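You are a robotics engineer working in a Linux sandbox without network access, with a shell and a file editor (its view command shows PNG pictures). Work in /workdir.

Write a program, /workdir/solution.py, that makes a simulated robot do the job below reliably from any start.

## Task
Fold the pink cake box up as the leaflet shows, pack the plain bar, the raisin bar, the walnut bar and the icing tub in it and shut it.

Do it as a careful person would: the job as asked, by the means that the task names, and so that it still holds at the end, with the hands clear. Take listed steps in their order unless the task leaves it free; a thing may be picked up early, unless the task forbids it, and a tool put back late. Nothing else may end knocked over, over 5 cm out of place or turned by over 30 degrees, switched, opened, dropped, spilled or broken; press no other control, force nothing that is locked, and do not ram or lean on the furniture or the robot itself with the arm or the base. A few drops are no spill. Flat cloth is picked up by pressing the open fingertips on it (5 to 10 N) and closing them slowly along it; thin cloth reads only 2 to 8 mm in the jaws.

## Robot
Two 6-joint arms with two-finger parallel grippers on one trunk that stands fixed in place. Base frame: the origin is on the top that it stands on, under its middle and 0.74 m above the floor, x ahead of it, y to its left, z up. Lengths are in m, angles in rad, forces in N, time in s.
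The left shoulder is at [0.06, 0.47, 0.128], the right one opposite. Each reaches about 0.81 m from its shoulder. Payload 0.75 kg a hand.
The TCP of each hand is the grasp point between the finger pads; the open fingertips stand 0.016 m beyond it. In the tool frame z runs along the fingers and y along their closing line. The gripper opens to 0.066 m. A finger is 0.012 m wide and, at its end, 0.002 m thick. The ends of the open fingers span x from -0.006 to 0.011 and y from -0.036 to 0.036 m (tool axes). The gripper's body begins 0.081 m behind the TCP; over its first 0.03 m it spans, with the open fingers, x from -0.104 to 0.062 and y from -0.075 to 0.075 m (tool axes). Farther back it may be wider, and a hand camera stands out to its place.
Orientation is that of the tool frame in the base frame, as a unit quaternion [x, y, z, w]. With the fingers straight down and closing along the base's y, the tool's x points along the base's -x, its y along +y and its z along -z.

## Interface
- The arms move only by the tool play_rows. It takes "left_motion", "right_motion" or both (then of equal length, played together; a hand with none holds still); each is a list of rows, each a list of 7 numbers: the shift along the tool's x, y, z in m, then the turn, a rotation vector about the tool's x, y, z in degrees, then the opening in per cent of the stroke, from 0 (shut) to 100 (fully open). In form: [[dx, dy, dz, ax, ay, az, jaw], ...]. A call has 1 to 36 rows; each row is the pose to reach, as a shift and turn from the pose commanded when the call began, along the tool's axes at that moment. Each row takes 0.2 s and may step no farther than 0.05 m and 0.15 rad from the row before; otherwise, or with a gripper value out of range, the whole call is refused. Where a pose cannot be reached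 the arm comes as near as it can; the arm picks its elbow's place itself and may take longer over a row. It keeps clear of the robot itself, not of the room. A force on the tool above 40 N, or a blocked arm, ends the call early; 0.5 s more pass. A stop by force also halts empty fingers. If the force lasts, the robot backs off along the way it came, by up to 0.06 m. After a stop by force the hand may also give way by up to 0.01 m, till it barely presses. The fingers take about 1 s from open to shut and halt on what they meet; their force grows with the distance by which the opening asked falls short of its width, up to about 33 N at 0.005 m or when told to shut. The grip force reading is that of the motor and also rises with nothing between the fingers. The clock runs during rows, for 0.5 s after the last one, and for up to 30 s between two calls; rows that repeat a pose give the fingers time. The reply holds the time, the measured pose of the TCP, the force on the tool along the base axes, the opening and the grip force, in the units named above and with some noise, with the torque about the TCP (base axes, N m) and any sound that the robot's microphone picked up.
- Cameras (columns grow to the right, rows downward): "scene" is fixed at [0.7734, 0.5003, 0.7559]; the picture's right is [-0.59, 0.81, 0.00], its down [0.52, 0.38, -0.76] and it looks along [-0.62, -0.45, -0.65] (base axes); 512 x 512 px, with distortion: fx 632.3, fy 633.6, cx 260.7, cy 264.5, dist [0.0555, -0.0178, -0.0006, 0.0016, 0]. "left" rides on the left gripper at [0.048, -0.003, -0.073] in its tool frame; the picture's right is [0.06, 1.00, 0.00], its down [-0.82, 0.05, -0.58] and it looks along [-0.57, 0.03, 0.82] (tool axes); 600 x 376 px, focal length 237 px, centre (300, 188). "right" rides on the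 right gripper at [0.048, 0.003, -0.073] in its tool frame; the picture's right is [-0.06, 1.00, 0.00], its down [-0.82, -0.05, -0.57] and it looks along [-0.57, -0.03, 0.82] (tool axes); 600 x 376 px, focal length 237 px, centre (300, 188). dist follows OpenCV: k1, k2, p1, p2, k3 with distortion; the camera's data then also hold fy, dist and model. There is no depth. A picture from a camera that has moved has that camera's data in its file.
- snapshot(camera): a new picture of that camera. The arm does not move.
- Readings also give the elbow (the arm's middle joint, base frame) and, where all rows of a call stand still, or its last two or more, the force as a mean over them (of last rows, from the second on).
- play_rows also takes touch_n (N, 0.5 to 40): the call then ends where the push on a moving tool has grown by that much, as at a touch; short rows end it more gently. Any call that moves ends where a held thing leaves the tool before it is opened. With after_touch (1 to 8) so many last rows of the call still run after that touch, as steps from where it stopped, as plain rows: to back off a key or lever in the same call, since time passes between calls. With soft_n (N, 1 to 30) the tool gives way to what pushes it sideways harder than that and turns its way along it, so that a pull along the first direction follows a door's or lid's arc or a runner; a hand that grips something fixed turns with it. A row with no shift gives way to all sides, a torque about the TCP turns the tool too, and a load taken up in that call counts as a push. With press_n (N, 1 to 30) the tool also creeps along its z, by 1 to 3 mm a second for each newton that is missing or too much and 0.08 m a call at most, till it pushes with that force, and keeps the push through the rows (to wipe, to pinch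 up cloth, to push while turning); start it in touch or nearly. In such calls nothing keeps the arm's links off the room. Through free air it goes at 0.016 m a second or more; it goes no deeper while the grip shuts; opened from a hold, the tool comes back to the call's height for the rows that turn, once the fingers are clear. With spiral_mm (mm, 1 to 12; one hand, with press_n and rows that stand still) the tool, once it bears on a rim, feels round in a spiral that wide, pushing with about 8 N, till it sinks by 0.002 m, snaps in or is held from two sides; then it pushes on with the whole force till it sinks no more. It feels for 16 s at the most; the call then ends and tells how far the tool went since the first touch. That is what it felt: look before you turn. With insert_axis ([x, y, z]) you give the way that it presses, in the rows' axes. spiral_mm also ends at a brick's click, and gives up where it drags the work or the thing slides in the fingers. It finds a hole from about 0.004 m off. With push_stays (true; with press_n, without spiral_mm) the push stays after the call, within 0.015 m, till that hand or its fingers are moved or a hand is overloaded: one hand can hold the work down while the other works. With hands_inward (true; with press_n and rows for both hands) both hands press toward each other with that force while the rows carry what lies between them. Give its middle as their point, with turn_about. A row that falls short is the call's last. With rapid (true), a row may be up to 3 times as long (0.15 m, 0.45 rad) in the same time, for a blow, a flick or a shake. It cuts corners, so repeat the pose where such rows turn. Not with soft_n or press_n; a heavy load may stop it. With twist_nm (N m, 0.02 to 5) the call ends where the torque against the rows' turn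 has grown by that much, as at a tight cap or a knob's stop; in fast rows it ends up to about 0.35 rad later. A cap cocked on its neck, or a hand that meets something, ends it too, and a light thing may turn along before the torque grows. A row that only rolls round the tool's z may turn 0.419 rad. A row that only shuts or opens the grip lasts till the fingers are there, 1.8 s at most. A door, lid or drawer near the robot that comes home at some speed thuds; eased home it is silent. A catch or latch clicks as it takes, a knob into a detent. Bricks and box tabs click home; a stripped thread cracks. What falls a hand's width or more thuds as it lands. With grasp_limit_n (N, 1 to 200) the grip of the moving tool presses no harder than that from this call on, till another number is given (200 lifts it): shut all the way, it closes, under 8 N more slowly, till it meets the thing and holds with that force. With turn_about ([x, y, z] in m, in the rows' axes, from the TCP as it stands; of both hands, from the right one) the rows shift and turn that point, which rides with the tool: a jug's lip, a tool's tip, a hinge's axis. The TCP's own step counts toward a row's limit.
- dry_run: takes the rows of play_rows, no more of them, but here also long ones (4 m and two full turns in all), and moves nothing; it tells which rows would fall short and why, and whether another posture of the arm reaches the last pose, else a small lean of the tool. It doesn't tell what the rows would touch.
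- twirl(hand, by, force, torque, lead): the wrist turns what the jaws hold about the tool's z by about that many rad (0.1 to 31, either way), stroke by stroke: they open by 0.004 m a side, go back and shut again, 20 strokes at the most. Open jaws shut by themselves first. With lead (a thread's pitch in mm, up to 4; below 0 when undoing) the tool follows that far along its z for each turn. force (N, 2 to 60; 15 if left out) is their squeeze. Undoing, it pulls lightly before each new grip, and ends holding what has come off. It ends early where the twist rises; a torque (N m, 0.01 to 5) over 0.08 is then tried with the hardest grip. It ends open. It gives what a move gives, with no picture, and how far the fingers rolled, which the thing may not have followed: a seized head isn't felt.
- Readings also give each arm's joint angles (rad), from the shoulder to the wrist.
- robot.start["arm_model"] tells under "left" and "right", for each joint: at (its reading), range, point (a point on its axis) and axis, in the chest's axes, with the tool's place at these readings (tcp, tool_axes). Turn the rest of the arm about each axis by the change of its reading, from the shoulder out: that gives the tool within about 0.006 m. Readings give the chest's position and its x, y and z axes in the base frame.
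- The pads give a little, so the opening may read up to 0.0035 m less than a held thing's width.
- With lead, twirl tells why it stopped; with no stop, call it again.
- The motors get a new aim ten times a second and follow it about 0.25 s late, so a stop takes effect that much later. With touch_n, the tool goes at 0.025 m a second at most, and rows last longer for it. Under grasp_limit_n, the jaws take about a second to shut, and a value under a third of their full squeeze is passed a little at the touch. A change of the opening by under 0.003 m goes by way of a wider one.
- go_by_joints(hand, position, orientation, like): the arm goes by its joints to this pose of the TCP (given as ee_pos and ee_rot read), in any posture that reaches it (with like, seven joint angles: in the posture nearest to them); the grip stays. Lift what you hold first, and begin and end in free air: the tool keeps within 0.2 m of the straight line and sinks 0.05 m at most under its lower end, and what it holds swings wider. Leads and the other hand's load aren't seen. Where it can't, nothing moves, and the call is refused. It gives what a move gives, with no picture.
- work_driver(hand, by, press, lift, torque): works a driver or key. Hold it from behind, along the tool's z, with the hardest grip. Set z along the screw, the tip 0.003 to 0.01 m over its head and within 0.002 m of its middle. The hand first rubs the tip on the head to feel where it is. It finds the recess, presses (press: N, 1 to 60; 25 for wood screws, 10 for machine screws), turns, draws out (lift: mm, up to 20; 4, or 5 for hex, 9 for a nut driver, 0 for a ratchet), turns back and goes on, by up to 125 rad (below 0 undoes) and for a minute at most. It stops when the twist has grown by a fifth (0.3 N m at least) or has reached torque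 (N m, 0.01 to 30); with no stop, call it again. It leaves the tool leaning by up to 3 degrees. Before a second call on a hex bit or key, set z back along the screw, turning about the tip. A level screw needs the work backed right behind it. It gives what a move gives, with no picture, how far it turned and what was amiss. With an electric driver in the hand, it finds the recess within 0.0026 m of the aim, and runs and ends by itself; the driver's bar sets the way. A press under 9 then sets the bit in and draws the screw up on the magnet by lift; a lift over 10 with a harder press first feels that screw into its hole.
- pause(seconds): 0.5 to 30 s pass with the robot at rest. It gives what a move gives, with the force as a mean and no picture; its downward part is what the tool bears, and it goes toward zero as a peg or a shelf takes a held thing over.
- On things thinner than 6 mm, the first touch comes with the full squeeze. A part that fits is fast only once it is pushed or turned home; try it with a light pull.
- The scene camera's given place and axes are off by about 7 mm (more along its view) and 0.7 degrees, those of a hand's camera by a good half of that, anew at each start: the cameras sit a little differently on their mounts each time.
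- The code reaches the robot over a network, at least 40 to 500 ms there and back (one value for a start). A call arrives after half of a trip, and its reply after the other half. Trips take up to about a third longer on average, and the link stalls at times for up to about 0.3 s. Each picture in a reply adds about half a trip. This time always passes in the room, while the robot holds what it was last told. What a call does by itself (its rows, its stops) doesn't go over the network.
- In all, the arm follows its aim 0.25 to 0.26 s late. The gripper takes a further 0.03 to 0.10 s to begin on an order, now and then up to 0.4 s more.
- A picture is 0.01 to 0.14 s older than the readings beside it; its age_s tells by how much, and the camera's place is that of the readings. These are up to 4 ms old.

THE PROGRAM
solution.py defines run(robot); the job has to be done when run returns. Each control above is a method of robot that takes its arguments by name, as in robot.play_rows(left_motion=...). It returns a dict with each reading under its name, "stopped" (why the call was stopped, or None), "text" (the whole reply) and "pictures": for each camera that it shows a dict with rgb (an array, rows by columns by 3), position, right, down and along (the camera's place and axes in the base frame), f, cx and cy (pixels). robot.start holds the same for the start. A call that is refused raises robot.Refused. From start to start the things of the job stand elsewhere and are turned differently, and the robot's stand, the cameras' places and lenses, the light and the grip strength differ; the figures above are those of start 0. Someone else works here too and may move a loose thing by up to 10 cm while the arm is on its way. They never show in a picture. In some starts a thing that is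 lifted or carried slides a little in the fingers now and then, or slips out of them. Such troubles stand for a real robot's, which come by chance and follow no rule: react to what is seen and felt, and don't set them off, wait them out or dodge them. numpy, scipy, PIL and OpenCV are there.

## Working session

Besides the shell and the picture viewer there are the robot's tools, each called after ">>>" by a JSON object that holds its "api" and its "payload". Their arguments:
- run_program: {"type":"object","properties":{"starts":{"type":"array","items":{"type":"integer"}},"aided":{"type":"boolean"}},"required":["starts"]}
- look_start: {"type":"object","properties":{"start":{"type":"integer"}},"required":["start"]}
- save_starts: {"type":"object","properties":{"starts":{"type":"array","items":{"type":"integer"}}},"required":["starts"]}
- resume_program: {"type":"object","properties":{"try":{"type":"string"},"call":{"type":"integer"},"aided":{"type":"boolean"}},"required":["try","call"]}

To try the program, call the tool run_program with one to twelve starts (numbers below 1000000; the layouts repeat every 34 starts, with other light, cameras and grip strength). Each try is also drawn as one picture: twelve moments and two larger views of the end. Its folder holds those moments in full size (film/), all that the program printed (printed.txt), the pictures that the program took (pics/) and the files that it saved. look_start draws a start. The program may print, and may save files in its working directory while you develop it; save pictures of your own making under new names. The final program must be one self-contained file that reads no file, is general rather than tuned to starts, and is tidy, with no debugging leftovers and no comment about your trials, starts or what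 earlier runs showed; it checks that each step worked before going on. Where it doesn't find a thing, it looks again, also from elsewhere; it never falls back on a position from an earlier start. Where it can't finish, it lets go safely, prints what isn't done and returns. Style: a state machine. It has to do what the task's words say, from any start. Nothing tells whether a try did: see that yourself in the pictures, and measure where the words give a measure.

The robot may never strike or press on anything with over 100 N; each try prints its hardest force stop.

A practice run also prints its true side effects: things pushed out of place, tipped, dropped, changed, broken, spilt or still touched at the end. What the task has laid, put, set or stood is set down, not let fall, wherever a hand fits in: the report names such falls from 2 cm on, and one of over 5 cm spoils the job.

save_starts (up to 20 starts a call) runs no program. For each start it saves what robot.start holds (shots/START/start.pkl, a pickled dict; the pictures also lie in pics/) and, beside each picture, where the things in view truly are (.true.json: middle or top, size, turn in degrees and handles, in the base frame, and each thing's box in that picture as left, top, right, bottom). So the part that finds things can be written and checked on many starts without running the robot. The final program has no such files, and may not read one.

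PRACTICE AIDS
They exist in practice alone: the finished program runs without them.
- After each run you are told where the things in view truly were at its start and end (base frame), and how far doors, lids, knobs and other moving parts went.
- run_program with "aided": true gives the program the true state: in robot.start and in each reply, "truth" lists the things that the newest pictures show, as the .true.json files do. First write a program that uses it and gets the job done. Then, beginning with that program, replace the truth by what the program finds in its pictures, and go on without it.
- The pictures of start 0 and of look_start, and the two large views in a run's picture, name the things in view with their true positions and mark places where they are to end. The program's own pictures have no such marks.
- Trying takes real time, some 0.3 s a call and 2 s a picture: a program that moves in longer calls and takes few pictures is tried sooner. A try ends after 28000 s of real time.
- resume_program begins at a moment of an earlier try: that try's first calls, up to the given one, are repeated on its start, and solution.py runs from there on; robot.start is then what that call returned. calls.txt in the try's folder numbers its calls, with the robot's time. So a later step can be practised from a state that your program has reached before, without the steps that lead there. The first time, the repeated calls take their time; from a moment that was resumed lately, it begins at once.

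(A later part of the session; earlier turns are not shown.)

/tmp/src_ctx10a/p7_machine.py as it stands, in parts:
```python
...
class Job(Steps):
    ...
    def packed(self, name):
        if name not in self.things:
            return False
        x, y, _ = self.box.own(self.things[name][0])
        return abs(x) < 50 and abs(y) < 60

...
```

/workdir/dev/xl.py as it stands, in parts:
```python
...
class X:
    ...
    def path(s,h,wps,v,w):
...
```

>>> {"api": "run_program", "payload": {"starts": [1100,1101,1102,1103,1104,1105,1106,1107,1108,1109,1110,1111]}}

```text
start 1100: the program ran to its end; ended at 1226 s after 548 calls; force stops 0; side effects: none; picture: runs/051_start1100/film.png
truly, at the start (base frame, m): pink cake box middle [0.168, -0.125, 0.001], turned 85.0 degrees; plain bar middle [0.207, 0.283, 0.02], turned 98.0 degrees; pink cake box inside top [0.164, -0.125, 0.002], turned 85.0 degrees; raisin bar middle [0.134, 0.288, 0.02], turned 90.0 degrees; walnut bar middle [0.064, 0.27, 0.02], turned 99.0 degrees; icing tub middle [-0.006, 0.268, 0.021], turned 95.0 degrees; pink cake box left front ear middle [0.245, -0.253, 0.001], turned to -0.0 degrees (shut 90.0, open 0.0); pink cake box left inner wall middle [0.151, -0.31, 0.001], turned to 0.0 degrees (shut 90.0, open 0.0); pink cake box left wall top middle [0.154, -0.28, 0.001], turned to 0.0 degrees (shut 90.0, open 0.0); small cutting board middle [0.102, 0.278, 0.005], turned 95.0 degrees; pink cake box left outer wall middle [0.157, -0.249, 0.001], turned to 0.0 degrees (shut 90.0, open 0.0); pink cake box front wall middle [0.257, -0.133, 0.001], turned to 0.0 degrees (shut 90.0, open 0.0); pink cake box right inner wall middle [0.184, 0.06, 0.001], turned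 to 0.0 degrees (shut 90.0, open 0.0); pink cake box right wall top middle [0.182, 0.03, 0.001], turned to 0.0 degrees (shut 90.0, open 0.0); pink cake box left back ear middle [0.07, -0.237, 0.001], turned to 0.0 degrees (shut 90.0, open 0.0)
truly, at the end (base frame, m): 
truly, parts that move: pink cake box left front ear turns from 90 (shut) to 0 (open) degrees: -0 at the start, -27.7 to 154 on the way, 89.5 at the end; pink cake box left inner wall turns from 90 (shut) to 0 (open) degrees: 0 at the start, 0 to 105 on the way, 91.4 at the end; pink cake box left wall top turns from 90 (shut) to 0 (open) degrees: 0 at the start, 0 to 102.9 on the way, 87.9 at the end; pink cake box left outer wall turns from 90 (shut) to 0 (open) degrees: 0 at the start, -0.1 to 90.5 on the way, 89.5 at the end; pink cake box front wall turns from 90 (shut) to 0 (open) degrees: 0 at the start, -0.8 to 149.6 on the way, 88.1 at the end; pink cake box right inner wall turns from 90 (shut) to 0 (open) degrees: 0 at the start, 0 to 106.6 on the way, 91.5 at the end; pink cake box right wall top turns from 90 (shut) to 0 (open) degrees: 0 at the start, 0 to 100.9 on the way, 87.7 at the end; pink cake box left back ear turns from 90 (shut) to 0 (open) degrees: 0 at the start, -55 to 151.9 on the way, 89.5 at the end
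The box is folded, packed and shut.

start 1101: the program ran to its end; ended at 1341 s after 544 calls; force stops 0; side effects: none; picture: runs/051_start1101/film.png
truly, at the start (base frame, m): pink cake box middle [0.193, -0.041, 0.001], turned 68.0 degrees; plain bar middle [0.229, 0.267, 0.02], turned 81.0 degrees; pink cake box inside top [0.189, -0.039, 0.002], turned 68.0 degrees; raisin bar middle [0.161, 0.293, 0.02], turned 73.0 degrees; walnut bar middle [0.088, 0.297, 0.02], turned 82.0 degrees; icing tub middle [0.022, 0.316, 0.021], turned 78.0 degrees; pink cake box right front ear middle [0.32, 0.037, 0.001], turned to -0.0 degrees (shut 90.0, open 0.0); pink cake box right outer wall middle [0.24, 0.075, 0.001], turned to 0.0 degrees (shut 90.0, open 0.0); pink cake box front wall middle [0.275, -0.075, 0.001], turned to 0.0 degrees (shut 90.0, open 0.0); pink cake box right wall top middle [0.252, 0.103, 0.001], turned to 0.0 degrees (shut 90.0, open 0.0); pink cake box right inner wall middle [0.263, 0.131, 0.001], turned to 0.0 degrees (shut 90.0, open 0.0); pink cake box right back ear middle [0.157, 0.104, 0.001], turned to 0.0 degrees (shut 90.0, open 0.0); pink cake box back wall middle [0.11, -0.007, 0.001], turned to -0.0 degrees (shut 90.0, open 0.0); pink cake box left front ear middle [0.228, -0.185, 0.001], turned to -0.0 degrees (shut 90.0, open 0.0); pink cake box left outer wall middle [0.145, -0.156, 0.001], turned to 0.0 degrees (shut 90.0, open 0.0); pink cake box right lid wing middle [0.067, 0.129, 0.001], turned to 0.0 degrees (shut 90.0, open 0.0)
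truly, at the end (base frame, m): 
truly, parts that move: pink cake box right front ear turns from 90 (shut) to 0 (open) degrees: -0 at the start, -23.7 to 153.8 on the way, 89.5 at the end; pink cake box right outer wall turns from 90 (shut) to 0 (open) degrees: 0 at the start, -0.2 to 90.4 on the way, 89.5 at the end; pink cake box front wall turns from 90 (shut) to 0 (open) degrees: 0 at the start, -0.7 to 147.5 on the way, 87 at the end; pink cake box right wall top turns from 90 (shut) to 0 (open) degrees: 0 at the start, 0 to 103.8 on the way, 88.4 at the end; pink cake box right inner wall turns from 90 (shut) to 0 (open) degrees: 0 at the start, 0 to 105.3 on the way, 90.9 at the end; pink cake box right back ear turns from 90 (shut) to 0 (open) degrees: 0 at the start, -58.8 to 148 on the way, 89.5 at the end; pink cake box back wall turns from 90 (shut) to 0 (open) degrees: -0 at the start, -1 to 157.3 on the way, 86.7 at the end; pink cake box left front ear turns from 90 (shut) to 0 (open) degrees: -0 at the start, -23.7 to 154.9 on the way, 89.5 at the end
The box is folded, packed and shut.

start 1102: the program ran to its end; ended at 1320 s after 550 calls; force stops 1, the hardest at 40 N; side effects: none; picture: runs/051_start1102/film.png
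truly, at the start (base frame, m): pink cake box middle [0.195, -0.048, 0.001], turned 84.0 degrees; plain bar middle [0.266, 0.288, 0.02], turned 89.0 degrees; pink cake box inside top [0.191, -0.048, 0.002], turned 84.0 degrees; raisin bar middle [0.195, 0.304, 0.02], turned 81.0 degrees; walnut bar middle [0.122, 0.297, 0.02], turned 90.0 degrees; icing tub middle [0.054, 0.306, 0.021], turned 86.0 degrees; small cutting board middle [0.162, 0.299, 0.005], turned 86.0 degrees; pink cake box left front ear middle [0.271, -0.177, 0.001], turned to -0.0 degrees (shut 90.0, open 0.0); pink cake box left inner wall middle [0.176, -0.233, 0.001], turned to 0.0 degrees (shut 90.0, open 0.0); pink cake box left wall top middle [0.18, -0.203, 0.001], turned to 0.0 degrees (shut 90.0, open 0.0); pink cake box left outer wall middle [0.183, -0.172, 0.001], turned to 0.0 degrees (shut 90.0, open 0.0); pink cake box right inner wall middle [0.214, 0.137, 0.001], turned to 0.0 degrees (shut 90.0, open 0.0)
truly, at the end (base frame, m): small cutting board middle [0.162, 0.299, 0.005], turned 86.0 degrees
truly, parts that move: pink cake box left front ear turns from 90 (shut) to 0 (open) degrees: -0 at the start, -29.4 to 152.9 on the way, 89.5 at the end; pink cake box left inner wall turns from 90 (shut) to 0 (open) degrees: 0 at the start, 0 to 105.2 on the way, 91.6 at the end; pink cake box left wall top turns from 90 (shut) to 0 (open) degrees: 0 at the start, 0 to 101.2 on the way, 87.7 at the end; pink cake box left outer wall turns from 90 (shut) to 0 (open) degrees: 0 at the start, -0.1 to 90.5 on the way, 89.5 at the end; pink cake box right inner wall turns from 90 (shut) to 0 (open) degrees: 0 at the start, 0 to 105.3 on the way, 90.8 at the end; pink cake box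 left back ear turns from 90 (shut) to 0 (open) degrees: 0 at the start, -52.5 to 152.9 on the way, 89.5 at the end; pink cake box front wall turns from 90 (shut) to 0 (open) degrees: 0 at the start, -1.3 to 150.5 on the way, 88.1 at the end; pink cake box back wall turns from 90 (shut) to 0 (open) degrees: -0 at the start, -1.4 to 157.7 on the way, 86.5 at the end
The box is folded, packed and shut.

start 1103: the program ran to its end; ended at 1225 s after 535 calls; force stops 0; side effects: none; picture: runs/051_start1103/film.png
truly, at the start (base frame, m): pink cake box middle [0.151, -0.134, 0.001], turned 92.0 degrees; plain bar middle [0.221, 0.264, 0.02], turned 81.0 degrees; pink cake box inside top [0.147, -0.134, 0.002], turned 92.0 degrees; raisin bar middle [0.153, 0.291, 0.02], turned 73.0 degrees; walnut bar middle [0.08, 0.294, 0.02], turned 82.0 degrees; icing tub middle [0.013, 0.314, 0.021], turned 78.0 degrees; pink cake box right front ear middle [0.235, -0.011, 0.001], turned to -0.0 degrees (shut 90.0, open 0.0); pink cake box right outer wall middle [0.147, -0.01, 0.001], turned to 0.0 degrees (shut 90.0, open 0.0); pink cake box right wall top middle [0.146, 0.021, 0.001], turned to 0.0 degrees (shut 90.0, open 0.0); pink cake box front wall middle [0.24, -0.131, 0.001], turned to 0.0 degrees (shut 90.0, open 0.0); pink cake box right inner wall middle [0.145, 0.051, 0.001], turned to 0.0 degrees (shut 90.0, open 0.0); pink cake box right back ear middle [0.059, -0.017, 0.001], turned to 0.0 degrees (shut 90.0, open 0.0); pink cake box left front ear middle [0.243, -0.251, 0.001], turned to -0.0 degrees (shut 90.0, open 0.0); pink cake box back wall middle [0.062, -0.137, 0.001], turned to -0.0 degrees (shut 90.0, open 0.0); pink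 cake box left outer wall middle [0.155, -0.259, 0.001], turned to 0.0 degrees (shut 90.0, open 0.0); small cutting board middle [0.119, 0.291, 0.005], turned 78.0 degrees
truly, at the end (base frame, m): 
truly, parts that move: pink cake box right front ear turns from 90 (shut) to 0 (open) degrees: -0 at the start, -27.7 to 154.7 on the way, 89.5 at the end; pink cake box right outer wall turns from 90 (shut) to 0 (open) degrees: 0 at the start, -0.1 to 90.4 on the way, 89.5 at the end; pink cake box right wall top turns from 90 (shut) to 0 (open) degrees: 0 at the start, 0 to 103.4 on the way, 90.4 at the end; pink cake box front wall turns from 90 (shut) to 0 (open) degrees: 0 at the start, -0.7 to 149.6 on the way, 88 at the end; pink cake box right inner wall turns from 90 (shut) to 0 (open) degrees: 0 at the start, 0 to 105.7 on the way, 89 at the end; pink cake box right back ear turns from 90 (shut) to 0 (open) degrees: 0 at the start, -65.9 to 146.8 on the way, 89.5 at the end; pink cake box left front ear turns from 90 (shut) to 0 (open) degrees: -0 at the start, -27.7 to 153.1 on the way, 89.5 at the end; pink cake box back wall turns from 90 (shut) to 0 (open) degrees: -0 at the start, -1.1 to 159.4 on the way, 86.8 at the end
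The box is folded, packed and shut.

start 1104: the program ran to its end; ended at 1241 s after 549 calls; force stops 0; side effects: none; picture: runs/051_start1104/film.png
truly, at the start (base frame, m): pink cake box middle [0.225, -0.061, 0.001], turned 84.0 degrees; plain bar middle [0.27, 0.255, 0.02], turned 81.0 degrees; pink cake box inside top [0.221, -0.06, 0.002], turned 84.0 degrees; raisin bar middle [0.202, 0.281, 0.02], turned 73.0 degrees; walnut bar middle [0.129, 0.284, 0.02], turned 82.0 degrees; icing tub middle [0.062, 0.303, 0.021], turned 78.0 degrees; small cutting board middle [0.168, 0.281, 0.005], turned 78.0 degrees; pink cake box left inner wall middle [0.207, -0.245, 0.001], turned to 0.0 degrees (shut 90.0, open 0.0); pink cake box left front ear middle [0.301, -0.189, 0.001], turned to -0.0 degrees (shut 90.0, open 0.0); pink cake box right inner wall middle [0.244, 0.124, 0.001], turned to 0.0 degrees (shut 90.0, open 0.0); pink cake box left wall top middle [0.21, -0.215, 0.001], turned to 0.0 degrees (shut 90.0, open 0.0); pink cake box right wall top middle [0.241, 0.094, 0.001], turned to 0.0 degrees (shut 90.0, open 0.0); pink cake box left outer wall middle [0.213, -0.185, 0.001], turned to 0.0 degrees (shut 90.0, open 0.0); pink cake box right front ear middle [0.325, 0.05, 0.001], turned to -0.0 degrees (shut 90.0, open 0.0); pink cake box right outer wall middle [0.238, 0.063, 0.001], turned to 0.0 degrees (shut 90.0, open 0.0); pink cake box right back ear middle [0.15, 0.068, 0.001], turned to 0.0 degrees (shut 90.0, open 0.0)
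truly, at the end (base frame, m): 
truly, parts that move: pink cake box left inner wall turns from 90 (shut) to 0 (open) degrees: 0 at the start, 0 to 106.3 on the way, 89.9 at the end; pink cake box left front ear turns from 90 (shut) to 0 (open) degrees: -0 at the start, -26.3 to 156.9 on the way, 89.5 at the end; pink cake box right inner wall turns from 90 (shut) to 0 (open) degrees: 0 at the start, 0 to 105.5 on the way, 90.7 at the end; pink cake box left wall top turns from 90 (shut) to 0 (open) degrees: 0 at the start, -0.5 to 103.8 on the way, 89.3 at the end; pink cake box right wall top turns from 90 (shut) to 0 (open) degrees: 0 at the start, 0 to 103.3 on the way, 88.6 at the end; pink cake box left outer wall turns from 90 (shut) to 0 (open) degrees: 0 at the start, -0.3 to 90.5 on the way, 89.5 at the end; pink cake box right front ear turns from 90 (shut) to 0 (open) degrees: -0 at the start, -26.3 to 156.9 on the way, 89.5 at the end; pink cake box right outer wall turns from 90 (shut) to 0 (open) degrees: 0 at the start, -0.1 to 90.4 on the way, 89.5 at the end
The box is folded, packed and shut.

start 1105: the program ran to its end; ended at 1265 s after 575 calls; force stops 0; side effects: none; picture: runs/051_start1105/film.png
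truly, at the start (base frame, m): pink cake box middle [0.176, -0.056, 0.001], turned 64.0 degrees; plain bar middle [0.217, 0.297, 0.02], turned 93.0 degrees; pink cake box inside top [0.173, -0.054, 0.002], turned 64.0 degrees; raisin bar middle [0.145, 0.308, 0.02], turned 85.0 degrees; walnut bar middle [0.073, 0.296, 0.02], turned 94.0 degrees; icing tub middle [0.004, 0.301, 0.021], turned 90.0 degrees; small cutting board middle [0.112, 0.301, 0.005], turned 90.0 degrees; pink cake box left front ear middle [0.202, -0.203, 0.001], turned to -0.0 degrees (shut 90.0, open 0.0); pink cake box right inner wall middle [0.259, 0.11, 0.001], turned to 0.0 degrees (shut 90.0, open 0.0); pink cake box right wall top middle [0.246, 0.083, 0.001], turned to 0.0 degrees (shut 90.0, open 0.0); pink cake box left inner wall middle [0.094, -0.222, 0.001], turned to 0.0 degrees (shut 90.0, open 0.0); pink cake box left wall top middle [0.107, -0.195, 0.001], turned to 0.0 degrees (shut 90.0, open 0.0); pink cake box front wall middle [0.256, -0.096, 0.001], turned to 0.0 degrees (shut 90.0, open 0.0); pink cake box right back ear middle [0.151, 0.091, 0.001], turned to 0.0 degrees (shut 90.0, open 0.0)
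truly, at the end (base frame, m): 
truly, parts that move: pink cake box left front ear turns from 90 (shut) to 0 (open) degrees: -0 at the start, -27.7 to 154.6 on the way, 89.5 at the end; pink cake box right inner wall turns from 90 (shut) to 0 (open) degrees: 0 at the start, 0 to 106.1 on the way, 91.5 at the end; pink cake box right wall top turns from 90 (shut) to 0 (open) degrees: 0 at the start, 0 to 100.5 on the way, 87.7 at the end; pink cake box left inner wall turns from 90 (shut) to 0 (open) degrees: 0 at the start, 0 to 106.3 on the way, 91.5 at the end; pink cake box left wall top turns from 90 (shut) to 0 (open) degrees: 0 at the start, 0 to 102.7 on the way, 87.8 at the end; pink cake box front wall turns from 90 (shut) to 0 (open) degrees: 0 at the start, -0.9 to 149.1 on the way, 88.2 at the end; pink cake box right back ear turns from 90 (shut) to 0 (open) degrees: 0 at the start, -57.7 to 150 on the way, 89.5 at the end; pink cake box left outer wall turns from 90 (shut) to 0 (open) degrees: 0 at the start, -0.1 to 90.4 on the way, 89.5 at the end
The box is folded, packed and shut.

start 1106: the program ran to its end; ended at 1296 s after 550 calls; force stops 0; side effects: none; picture: runs/051_start1106/film.png
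truly, at the start (base frame, m): pink cake box middle [0.25, -0.026, 0.001], turned 84.0 degrees; plain bar middle [0.277, 0.312, 0.02], turned 93.0 degrees; pink cake box inside top [0.246, -0.026, 0.002], turned 84.0 degrees; raisin bar middle [0.205, 0.324, 0.02], turned 85.0 degrees; walnut bar middle [0.133, 0.312, 0.02], turned 94.0 degrees; icing tub middle [0.064, 0.317, 0.021], turned 90.0 degrees; small cutting board middle [0.172, 0.317, 0.005], turned 90.0 degrees; pink cake box left inner wall middle [0.231, -0.211, 0.001], turned to 0.0 degrees (shut 90.0, open 0.0); pink cake box right inner wall middle [0.268, 0.158, 0.001], turned to 0.0 degrees (shut 90.0, open 0.0); pink cake box left front ear middle [0.325, -0.155, 0.001], turned to -0.0 degrees (shut 90.0, open 0.0); pink cake box left wall top middle [0.234, -0.181, 0.001], turned to 0.0 degrees (shut 90.0, open 0.0); pink cake box right wall top middle [0.265, 0.128, 0.001], turned to 0.0 degrees (shut 90.0, open 0.0); pink cake box left outer wall middle [0.237, -0.15, 0.001], turned to 0.0 degrees (shut 90.0, open 0.0); pink cake box right outer wall middle [0.262, 0.097, 0.001], turned to 0.0 degrees (shut 90.0, open 0.0); pink cake box right front ear middle [0.349, 0.085, 0.001], turned to -0.0 degrees (shut 90.0, open 0.0); pink cake box right back ear middle [0.174, 0.102, 0.001], turned to 0.0 degrees (shut 90.0, open 0.0)
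truly, at the end (base frame, m): small cutting board middle [0.172, 0.317, 0.005], turned 90.0 degrees
truly, parts that move: pink cake box left inner wall turns from 90 (shut) to 0 (open) degrees: 0 at the start, 0 to 105.3 on the way, 91.2 at the end; pink cake box right inner wall turns from 90 (shut) to 0 (open) degrees: 0 at the start, 0 to 107.1 on the way, 90.7 at the end; pink cake box left front ear turns from 90 (shut) to 0 (open) degrees: -0 at the start, -20.9 to 155.2 on the way, 89.5 at the end; pink cake box left wall top turns from 90 (shut) to 0 (open) degrees: 0 at the start, 0 to 103.2 on the way, 88 at the end; pink cake box right wall top turns from 90 (shut) to 0 (open) degrees: 0 at the start, 0 to 101.3 on the way, 88.6 at the end; pink cake box left outer wall turns from 90 (shut) to 0 (open) degrees: 0 at the start, -0.5 to 90.6 on the way, 89.5 at the end; pink cake box right outer wall turns from 90 (shut) to 0 (open) degrees: 0 at the start, -0.1 to 90.4 on the way, 89.5 at the end; pink cake box right front ear turns from 90 (shut) to 0 (open) degrees: -0 at the start, -20.9 to 153.1 on the way, 89.5 at the end
The box is folded, packed and shut.

start 1107: the program ran to its end; ended at 1363 s after 557 calls; force stops 0; side effects: none; picture: runs/051_start1107/film.png
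truly, at the start (base frame, m): pink cake box middle [0.138, -0.133, 0.001], turned 105.0 degrees; plain bar middle [0.237, 0.271, 0.02], turned 96.0 degrees; pink cake box inside top [0.134, -0.134, 0.002], turned 105.0 degrees; raisin bar middle [0.165, 0.279, 0.02], turned 88.0 degrees; walnut bar middle [0.093, 0.264, 0.02], turned 97.0 degrees; icing tub middle [0.024, 0.265, 0.021], turned 93.0 degrees; pink cake box left inner wall middle [0.186, -0.312, 0.001], turned to 0.0 degrees (shut 90.0, open 0.0); pink cake box left front ear middle [0.254, -0.226, 0.001], turned to -0.0 degrees (shut 90.0, open 0.0); pink cake box left wall top middle [0.178, -0.283, 0.001], turned to 0.0 degrees (shut 90.0, open 0.0); pink cake box left outer wall middle [0.17, -0.253, 0.001], turned to 0.0 degrees (shut 90.0, open 0.0); small cutting board middle [0.132, 0.271, 0.005], turned 93.0 degrees; pink cake box left back ear middle [0.084, -0.272, 0.001], turned to 0.0 degrees (shut 90.0, open 0.0); pink cake box front wall middle [0.224, -0.11, 0.001], turned to 0.0 degrees (shut 90.0, open 0.0)
truly, at the end (base frame, m): 
truly, parts that move: pink cake box left inner wall turns from 90 (shut) to 0 (open) degrees: 0 at the start, 0 to 107.3 on the way, 89.2 at the end; pink cake box left front ear turns from 90 (shut) to 0 (open) degrees: -0 at the start, -27.7 to 154.3 on the way, 89.5 at the end; pink cake box left wall top turns from 90 (shut) to 0 (open) degrees: 0 at the start, 0 to 103.9 on the way, 90.1 at the end; pink cake box left outer wall turns from 90 (shut) to 0 (open) degrees: 0 at the start, 0 to 90.5 on the way, 89.5 at the end; pink cake box left back ear turns from 90 (shut) to 0 (open) degrees: 0 at the start, -51.1 to 155.4 on the way, 89.5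 at the end; pink cake box front wall turns from 90 (shut) to 0 (open) degrees: 0 at the start, -0.8 to 150.2 on the way, 88.2 at the end; pink cake box back wall turns from 90 (shut) to 0 (open) degrees: -0 at the start, -1.1 to 157.9 on the way, 87 at the end; pink cake box right front ear turns from 90 (shut) to 0 (open) degrees: -0 at the start, -27.7 to 153.1 on the way, 89.5 at the end
Trying to pack the walnut bar: stopped in row 16 (left hand): the held thing left the tool; the commanded pose is now the measured one
The box is folded, packed and shut.

start 1108: the program ran to its end; ended at 1374 s after 554 calls; force stops 0; side effects: none; picture: runs/051_start1108/film.png
truly, at the start (base frame, m): pink cake box middle [0.198, -0.093, 0.001], turned 124.0 degrees; plain bar middle [0.284, 0.305, 0.02], turned 100.0 degrees; pink cake box inside top [0.195, -0.096, 0.002], turned 124.0 degrees; raisin bar middle [0.211, 0.308, 0.02], turned 92.0 degrees; walnut bar middle [0.141, 0.287, 0.02], turned 101.0 degrees; icing tub middle [0.072, 0.284, 0.021], turned 97.0 degrees; pink cake box front wall middle [0.272, -0.044, 0.001], turned to 0.0 degrees (shut 90.0, open 0.0); pink cake box right front ear middle [0.204, 0.056, 0.001], turned to -0.0 degrees (shut 90.0, open 0.0); pink cake box right outer wall middle [0.128, 0.01, 0.001], turned to 0.0 degrees (shut 90.0, open 0.0); pink cake box left front ear middle [0.338, -0.144, 0.001], turned to -0.0 degrees (shut 90.0, open 0.0); pink cake box right wall top middle [0.111, 0.035, 0.001], turned to 0.0 degrees (shut 90.0, open 0.0); pink cake box right inner wall middle [0.094, 0.061, 0.001], turned to 0.0 degrees (shut 90.0, open 0.0); pink cake box left outer wall middle [0.268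, -0.197, 0.001], turned to 0.0 degrees (shut 90.0, open 0.0); pink cake box back wall middle [0.124, -0.143, 0.001], turned to -0.0 degrees (shut 90.0, open 0.0); pink cake box right back ear middle [0.058, -0.043, 0.001], turned to 0.0 degrees (shut 90.0, open 0.0); pink cake box left wall top middle [0.285, -0.222, 0.001], turned to 0.0 degrees (shut 90.0, open 0.0)
truly, at the end (base frame, m): small cutting board middle [0.179, 0.297, 0.005], turned 97.0 degrees
truly, parts that move: pink cake box front wall turns from 90 (shut) to 0 (open) degrees: 0 at the start, -0.8 to 146.3 on the way, 86.1 at the end; pink cake box right front ear turns from 90 (shut) to 0 (open) degrees: -0 at the start, -20.2 to 154.8 on the way, 89.5 at the end; pink cake box right outer wall turns from 90 (shut) to 0 (open) degrees: 0 at the start, -0.1 to 90.5 on the way, 89.5 at the end; pink cake box left front ear turns from 90 (shut) to 0 (open) degrees: -0 at the start, -20.2 to 154 on the way, 89.5 at the end; pink cake box right wall top turns from 90 (shut) to 0 (open) degrees: 0 at the start, 0 to 102.1 on the way, 89.4 at the end; pink cake box right inner wall turns from 90 (shut) to 0 (open) degrees: 0 at the start, 0 to 108.1 on the way, 89.9 at the end; pink cake box left outer wall turns from 90 (shut) to 0 (open) degrees: 0 at the start, -0.1 to 90.7 on the way, 89.5 at the end; pink cake box back wall turns from 90 (shut) to 0 (open) degrees: -0 at the start, -1.2 to 157.2 on the way, 86.8 at the end
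The box is folded, packed and shut.

start 1109: the program ran to its end; ended at 1378 s after 575 calls; force stops 0; side effects: none; picture: runs/051_start1109/film.png
truly, at the start (base frame, m): pink cake box middle [0.243, -0.042, 0.001], turned 73.0 degrees; plain bar middle [0.221, 0.234, 0.02], turned 76.0 degrees; pink cake box inside top [0.239, -0.04, 0.002], turned 73.0 degrees; raisin bar middle [0.156, 0.266, 0.02], turned 68.0 degrees; walnut bar middle [0.083, 0.275, 0.02], turned 77.0 degrees; icing tub middle [0.019, 0.3, 0.021], turned 73.0 degrees; small cutting board middle [0.122, 0.269, 0.005], turned 73.0 degrees; pink cake box left front ear middle [0.292, -0.182, 0.001], turned to -0.0 degrees (shut 90.0, open 0.0); pink cake box left inner wall middle [0.19, -0.219, 0.001], turned to 0.0 degrees (shut 90.0, open 0.0); pink cake box right inner wall middle [0.296, 0.136, 0.001], turned to 0.0 degrees (shut 90.0, open 0.0); pink cake box left wall top middle [0.198, -0.19, 0.001], turned to 0.0 degrees (shut 90.0, open 0.0); pink cake box left outer wall middle [0.207, -0.161, 0.001], turned to 0.0 degrees (shut 90.0, open 0.0); pink cake box right wall top middle [0.287, 0.107, 0.001], turned to 0.0 degrees (shut 90.0, open 0.0); pink cake box right back ear middle [0.193, 0.099, 0.001], turned to 0.0 degrees (shut 90.0, open 0.0); pink cake box right outer wall middle [0.278, 0.078, 0.001], turned to 0.0 degrees (shut 90.0, open 0.0); pink cake box right lid wing middle [0.101, 0.114, 0.001], turned to 0.0 degrees (shut 90.0, open 0.0)
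truly, at the end (base frame, m): 
truly, parts that move: pink cake box left front ear turns from 90 (shut) to 0 (open) degrees: -0 at the start, -26.1 to 158.7 on the way, 89.5 at the end; pink cake box left inner wall turns from 90 (shut) to 0 (open) degrees: 0 at the start, 0 to 106.2 on the way, 87.4 at the end; pink cake box right inner wall turns from 90 (shut) to 0 (open) degrees: 0 at the start, 0 to 105.2 on the way, 90.7 at the end; pink cake box left wall top turns from 90 (shut) to 0 (open) degrees: 0 at the start, 0 to 100.7 on the way, 91.9 at the end; pink cake box left outer wall turns from 90 (shut) to 0 (open) degrees: 0 at the start, -0.1 to 90.5 on the way, 89.5 at the end; pink cake box right wall top turns from 90 (shut) to 0 (open) degrees: 0 at the start, 0 to 100.5 on the way, 88.5 at the end; pink cake box right back ear turns from 90 (shut) to 0 (open) degrees: 0 at the start, -61 to 145.2 on the way, 89.5 at the end; pink cake box right outer wall turns from 90 (shut) to 0 (open) degrees: 0 at the start, -0.2 to 90.4 on the way, 89.5 at the end
Trying to pack the walnut bar: the walnut bar has gone from its place
The box is folded, packed and shut.

start 1110: the program ran to its end; ended at 1658 s after 612 calls; force stops 0; side effects: none; picture: runs/051_start1110/film.png
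truly, at the start (base frame, m): pink cake box middle [0.188, -0.152, 0.001], turned 81.0 degrees; plain bar middle [0.252, 0.292, 0.02], turned 100.0 degrees; pink cake box inside top [0.184, -0.151, 0.002], turned 81.0 degrees; raisin bar middle [0.18, 0.296, 0.02], turned 92.0 degrees; walnut bar middle [0.109, 0.275, 0.02], turned 101.0 degrees; icing tub middle [0.04, 0.272, 0.021], turned 97.0 degrees; pink cake box left front ear middle [0.257, -0.285, 0.001], turned to -0.0 degrees (shut 90.0, open 0.0); pink cake box left inner wall middle [0.16, -0.336, 0.001], turned to 0.0 degrees (shut 90.0, open 0.0); pink cake box left wall top middle [0.164, -0.306, 0.001], turned to 0.0 degrees (shut 90.0, open 0.0); pink cake box left outer wall middle [0.169, -0.275, 0.001], turned to 0.0 degrees (shut 90.0, open 0.0); small cutting board middle [0.148, 0.285, 0.005], turned 97.0 degrees; pink cake box front wall middle [0.276, -0.166, 0.001], turned to 0.0 degrees (shut 90.0, open 0.0); pink cake box left back ear middle [0.083, -0.257, 0.001], turned to 0.0 degrees (shut 90.0, open 0.0)
truly, at the end (base frame, m): small cutting board middle [0.148, 0.285, 0.005], turned 97.0 degrees
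truly, parts that move: pink cake box left front ear turns from 90 (shut) to 0 (open) degrees: -0 at the start, -21.6 to 156.4 on the way, 89.5 at the end; pink cake box left inner wall turns from 90 (shut) to 0 (open) degrees: 0 at the start, -0.1 to 106.7 on the way, 86.2 at the end; pink cake box left wall top turns from 90 (shut) to 0 (open) degrees: 0 at the start, 0 to 103.8 on the way, 93 at the end; pink cake box left outer wall turns from 90 (shut) to 0 (open) degrees: 0 at the start, -0.3 to 90.4 on the way, 89.5 at the end; pink cake box front wall turns from 90 (shut) to 0 (open) degrees: 0 at the start, -1.5 to 146.8 on the way, 86.8 at the end; pink cake box left back ear turns from 90 (shut) to 0 (open) degrees: 0 at the start, -58.3 to 152.4 on the way, 89.5 at the end; pink cake box back wall turns from 90 (shut) to 0 (open) degrees: -0 at the start, -1.2 to 158.6 on the way, 86.9 at the end; pink cake box right outer wall turns from 90 (shut) to 0 (open) degrees: 0 at the start, -0.1 to 90.4 on the way, 89.5 at the end
The box is folded, packed and shut.

start 1111: the program ran to its end; ended at 1182 s after 518 calls; force stops 0; side effects: none; picture: runs/051_start1111/film.png
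truly, at the start (base frame, m): pink cake box middle [0.247, -0.073, 0.001], turned 104.0 degrees; plain bar middle [0.248, 0.256, 0.02], turned 82.0 degrees; pink cake box inside top [0.243, -0.074, 0.002], turned 104.0 degrees; raisin bar middle [0.179, 0.281, 0.02], turned 74.0 degrees; walnut bar middle [0.106, 0.283, 0.02], turned 83.0 degrees; icing tub middle [0.04, 0.301, 0.021], turned 79.0 degrees; pink cake box left inner wall middle [0.291, -0.253, 0.001], turned to 0.0 degrees (shut 90.0, open 0.0); pink cake box left wall top middle [0.284, -0.224, 0.001], turned to 0.0 degrees (shut 90.0, open 0.0); pink cake box left outer wall middle [0.277, -0.194, 0.001], turned to 0.0 degrees (shut 90.0, open 0.0); pink cake box left front ear middle [0.361, -0.169, 0.001], turned to -0.0 degrees (shut 90.0, open 0.0); small cutting board middle [0.146, 0.281, 0.005], turned 79.0 degrees; pink cake box left back ear middle [0.19, -0.211, 0.001], turned to 0.0 degrees (shut 90.0, open 0.0); pink cake box right inner wall middle [0.202, 0.107, 0.001], turned to 0.0 degrees (shut 90.0, open 0.0); pink cake box left lid wing middle [0.098, -0.222, 0.001], turned to 0.0 degrees (shut 90.0, open 0.0); pink cake box right front ear middle [0.303, 0.065, 0.001], turned to -0.0 degrees (shut 90.0, open 0.0)
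truly, at the end (base frame, m): 
truly, parts that move: pink cake box left inner wall turns from 90 (shut) to 0 (open) degrees: 0 at the start, 0 to 104.9 on the way, 91.1 at the end; pink cake box left wall top turns from 90 (shut) to 0 (open) degrees: 0 at the start, 0 to 103.5 on the way, 88.2 at the end; pink cake box left outer wall turns from 90 (shut) to 0 (open) degrees: 0 at the start, -0.2 to 90.5 on the way, 89.5 at the end; pink cake box left front ear turns from 90 (shut) to 0 (open) degrees: -0 at the start, -37.8 to 154.1 on the way, 89.5 at the end; pink cake box left back ear turns from 90 (shut) to 0 (open) degrees: 0 at the start, -50.1 to 154.7 on the way, 89.5 at the end; pink cake box right inner wall turns from 90 (shut) to 0 (open) degrees: 0 at the start, 0 to 105.7 on the way, 90.7 at the end; pink cake box left lid wing turns from 90 (shut) to 0 (open) degrees: 0 at the start, 0 to 158.3 on the way, 92 at the end; pink cake box right front ear turns from 90 (shut) to 0 (open) degrees: -0 at the start, -37.8 to 153.1 on the way, 89.5 at the end
The box is folded, packed and shut.
```

```bash
cd /workdir; ls runs/051_start1100 runs/051_start1100/film; ls runs/051_start1100/pics | tail -12; cat dev/show.py; python -c "
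from PIL import Image
print(Image.open('runs/051_start1100/film.png').size)"; cmp solution.py /tmp/sol_051.py && echo same
```

```text
runs/051_start1100:
calls.txt
film
film.png
pics
printed.txt
solution.py

runs/051_start1100/film:
00_0s.png
01_52s.png
02_107s.png
03_170s.png
04_262s.png
05_394s.png
06_569s.png
07_670s.png
08_811s.png
09_942s.png
10_1133s.png
11_1226s.png
549_right.json
549_right.png
550_left.json
550_left.png
552_scene.json
552_scene.png
591_right.json
591_right.png
592_left.json
592_left.png
594_scene.json
594_scene.png
#!/usr/bin/env python3
"""show.py out cols scale files..."""
import sys,cv2,numpy as np,os
out,cols,sc=sys.argv[1],int(sys.argv[2]),float(sys.argv[3])
ims=[]
for f in sys.argv[4:]:
    crop=None
    if ':' in f: f,c=f.split(':'); crop=list(map(int,c.split(',')))
    im=cv2.imread(f)
    if crop: im=im[crop[1]:crop[3],crop[0]:crop[2]]
    im=cv2.resize(im,None,fx=sc,fy=sc,interpolation=cv2.INTER_CUBIC if sc>1 else cv2.INTER_AREA)
    cv2.putText(im,os.path.basename(f)[:-4],(3,14),0,0.5,(0,255,255),1); ims.append(im)
rows=[]
for k in range(0,len(ims),cols):
    r=ims[k:k+cols];H=max(i.shape[0] for i in r)
    rows.append(np.hstack([np.pad(i,((0,H-i.shape[0]),(0,0),(0,0))) for i in r]))
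W=max(r.shape[1] for r in rows)
cv2.imwrite('/workdir/v/'+out+'.png',np.vstack([np.pad(r,((0,0),(0,W-r.shape[1]),(0,0))) for r in rows]))
(1280, 1000)
same
```

View /workdir/runs/051_start1100/film.png

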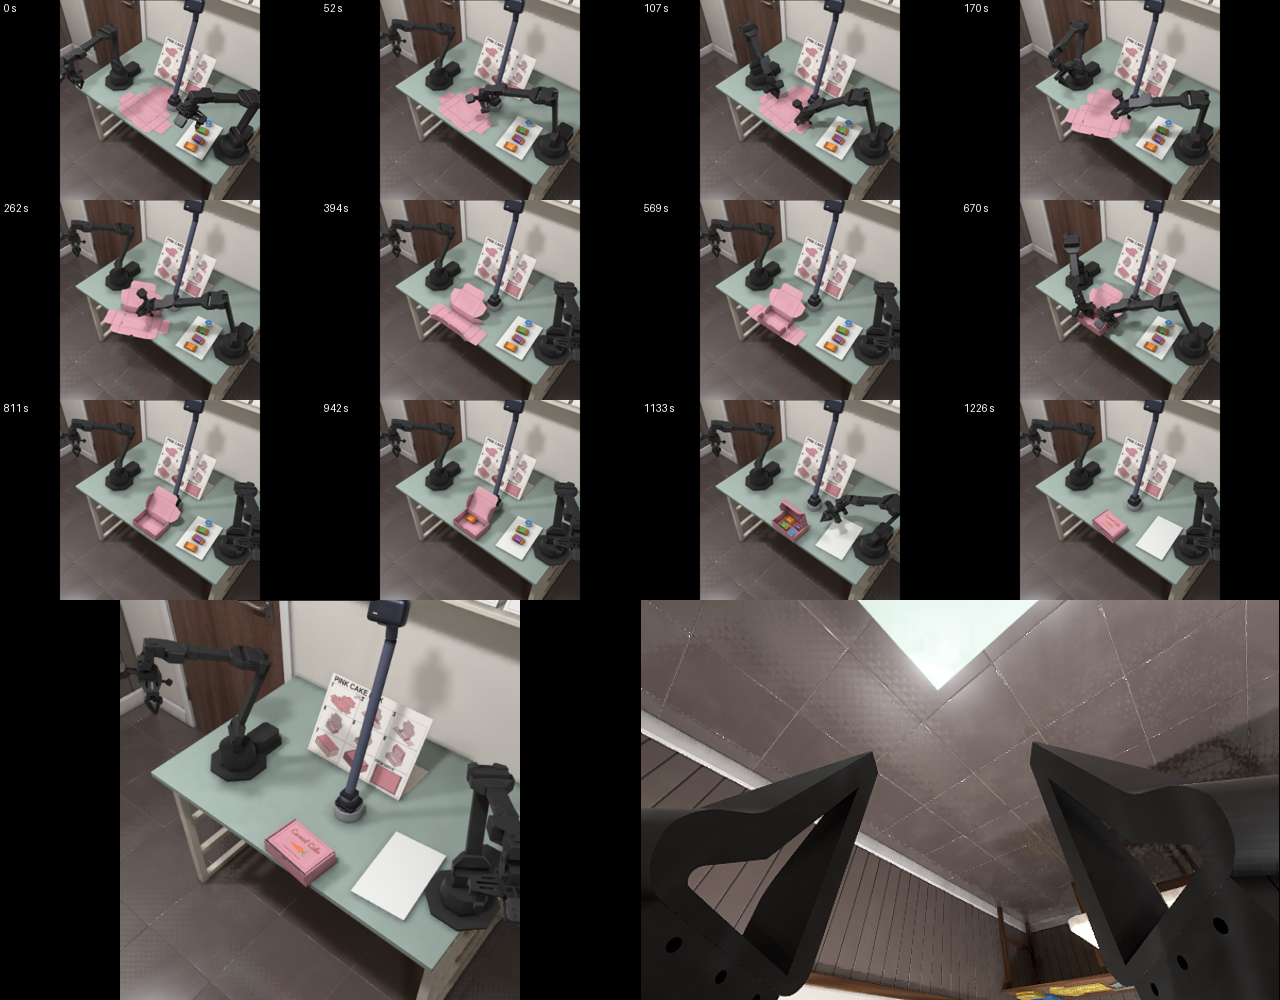

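```bash
cd /workdir; cat > dev/ends.py <<'EOF'
"""ends.py run : montages of the last hand-camera pictures (shut) and those before (packed)"""
import sys,glob,os,cv2,numpy as np
def crop(f,size=(210,160)):
    im=cv2.imread(f); b,g,r=[im[...,k].astype(float)+4 for k in range(3)]
    m=((np.log(r*b/g**2)>0.17)&(r>100)&(r>b)).astype(np.uint8); m=cv2.morphologyEx(m,cv2.MORPH_OPEN,np.ones((5,5)))
    m=cv2.morphologyEx(m,cv2.MORPH_CLOSE,np.ones((9,9)))
    n,l,st,c=cv2.connectedComponentsWithStats(m)
    k=1+np.argmax(st[1:,4]) if n>1 else 0
    x=int(np.clip(st[k,0]+st[k,2]/2-size[0]/2,0,im.shape[1]-size[0])); y=int(np.clip(st[k,1]+st[k,3]/2-size[1]/2,0,im.shape[0]-size[1]))
    return cv2.resize(im[y:y+size[1],x:x+size[0]],(380,290),interpolation=cv2.INTER_CUBIC)
run=sys.argv[1]; tiles={'shut':[],'packed':[]}
for d in sorted(glob.glob(f'/workdir/runs/{run}_*')):
    P={c:sorted(glob.glob(f'{d}/pics/*_{c}.png'),key=lambda f:int(os.path.basename(f).split('_')[0])) for c in('left','right','scene')}
    a=np.hstack([crop(P['left'][-1]),crop(P['right'][-1])]); cv2.putText(a,d[-4:],(3,18),0,0.7,(0,255,255),2); tiles['shut'].append(a)
    a=crop(P['scene'][-2],(170,130)); cv2.putText(a,d[-4:],(3,18),0,0.7,(0,255,255),2); tiles['packed'].append(a)
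def grid(T,c): 
    T=T+[np.zeros_like(T[0])]*(-len(T)%c); return np.vstack([np.hstack(T[k:k+c]) for k in range(0,len(T),c)])
cv2.imwrite('/workdir/v/shut_a.png',grid(tiles['shut'][:6],2))
if len(tiles['shut'])>6: cv2.imwrite('/workdir/v/shut_b.png',grid(tiles['shut'][6:],2))
cv2.imwrite('/workdir/v/packed.png',grid(tiles['packed'],4))
EOF
python dev/ends.py 051
```

```text
(no output)
```

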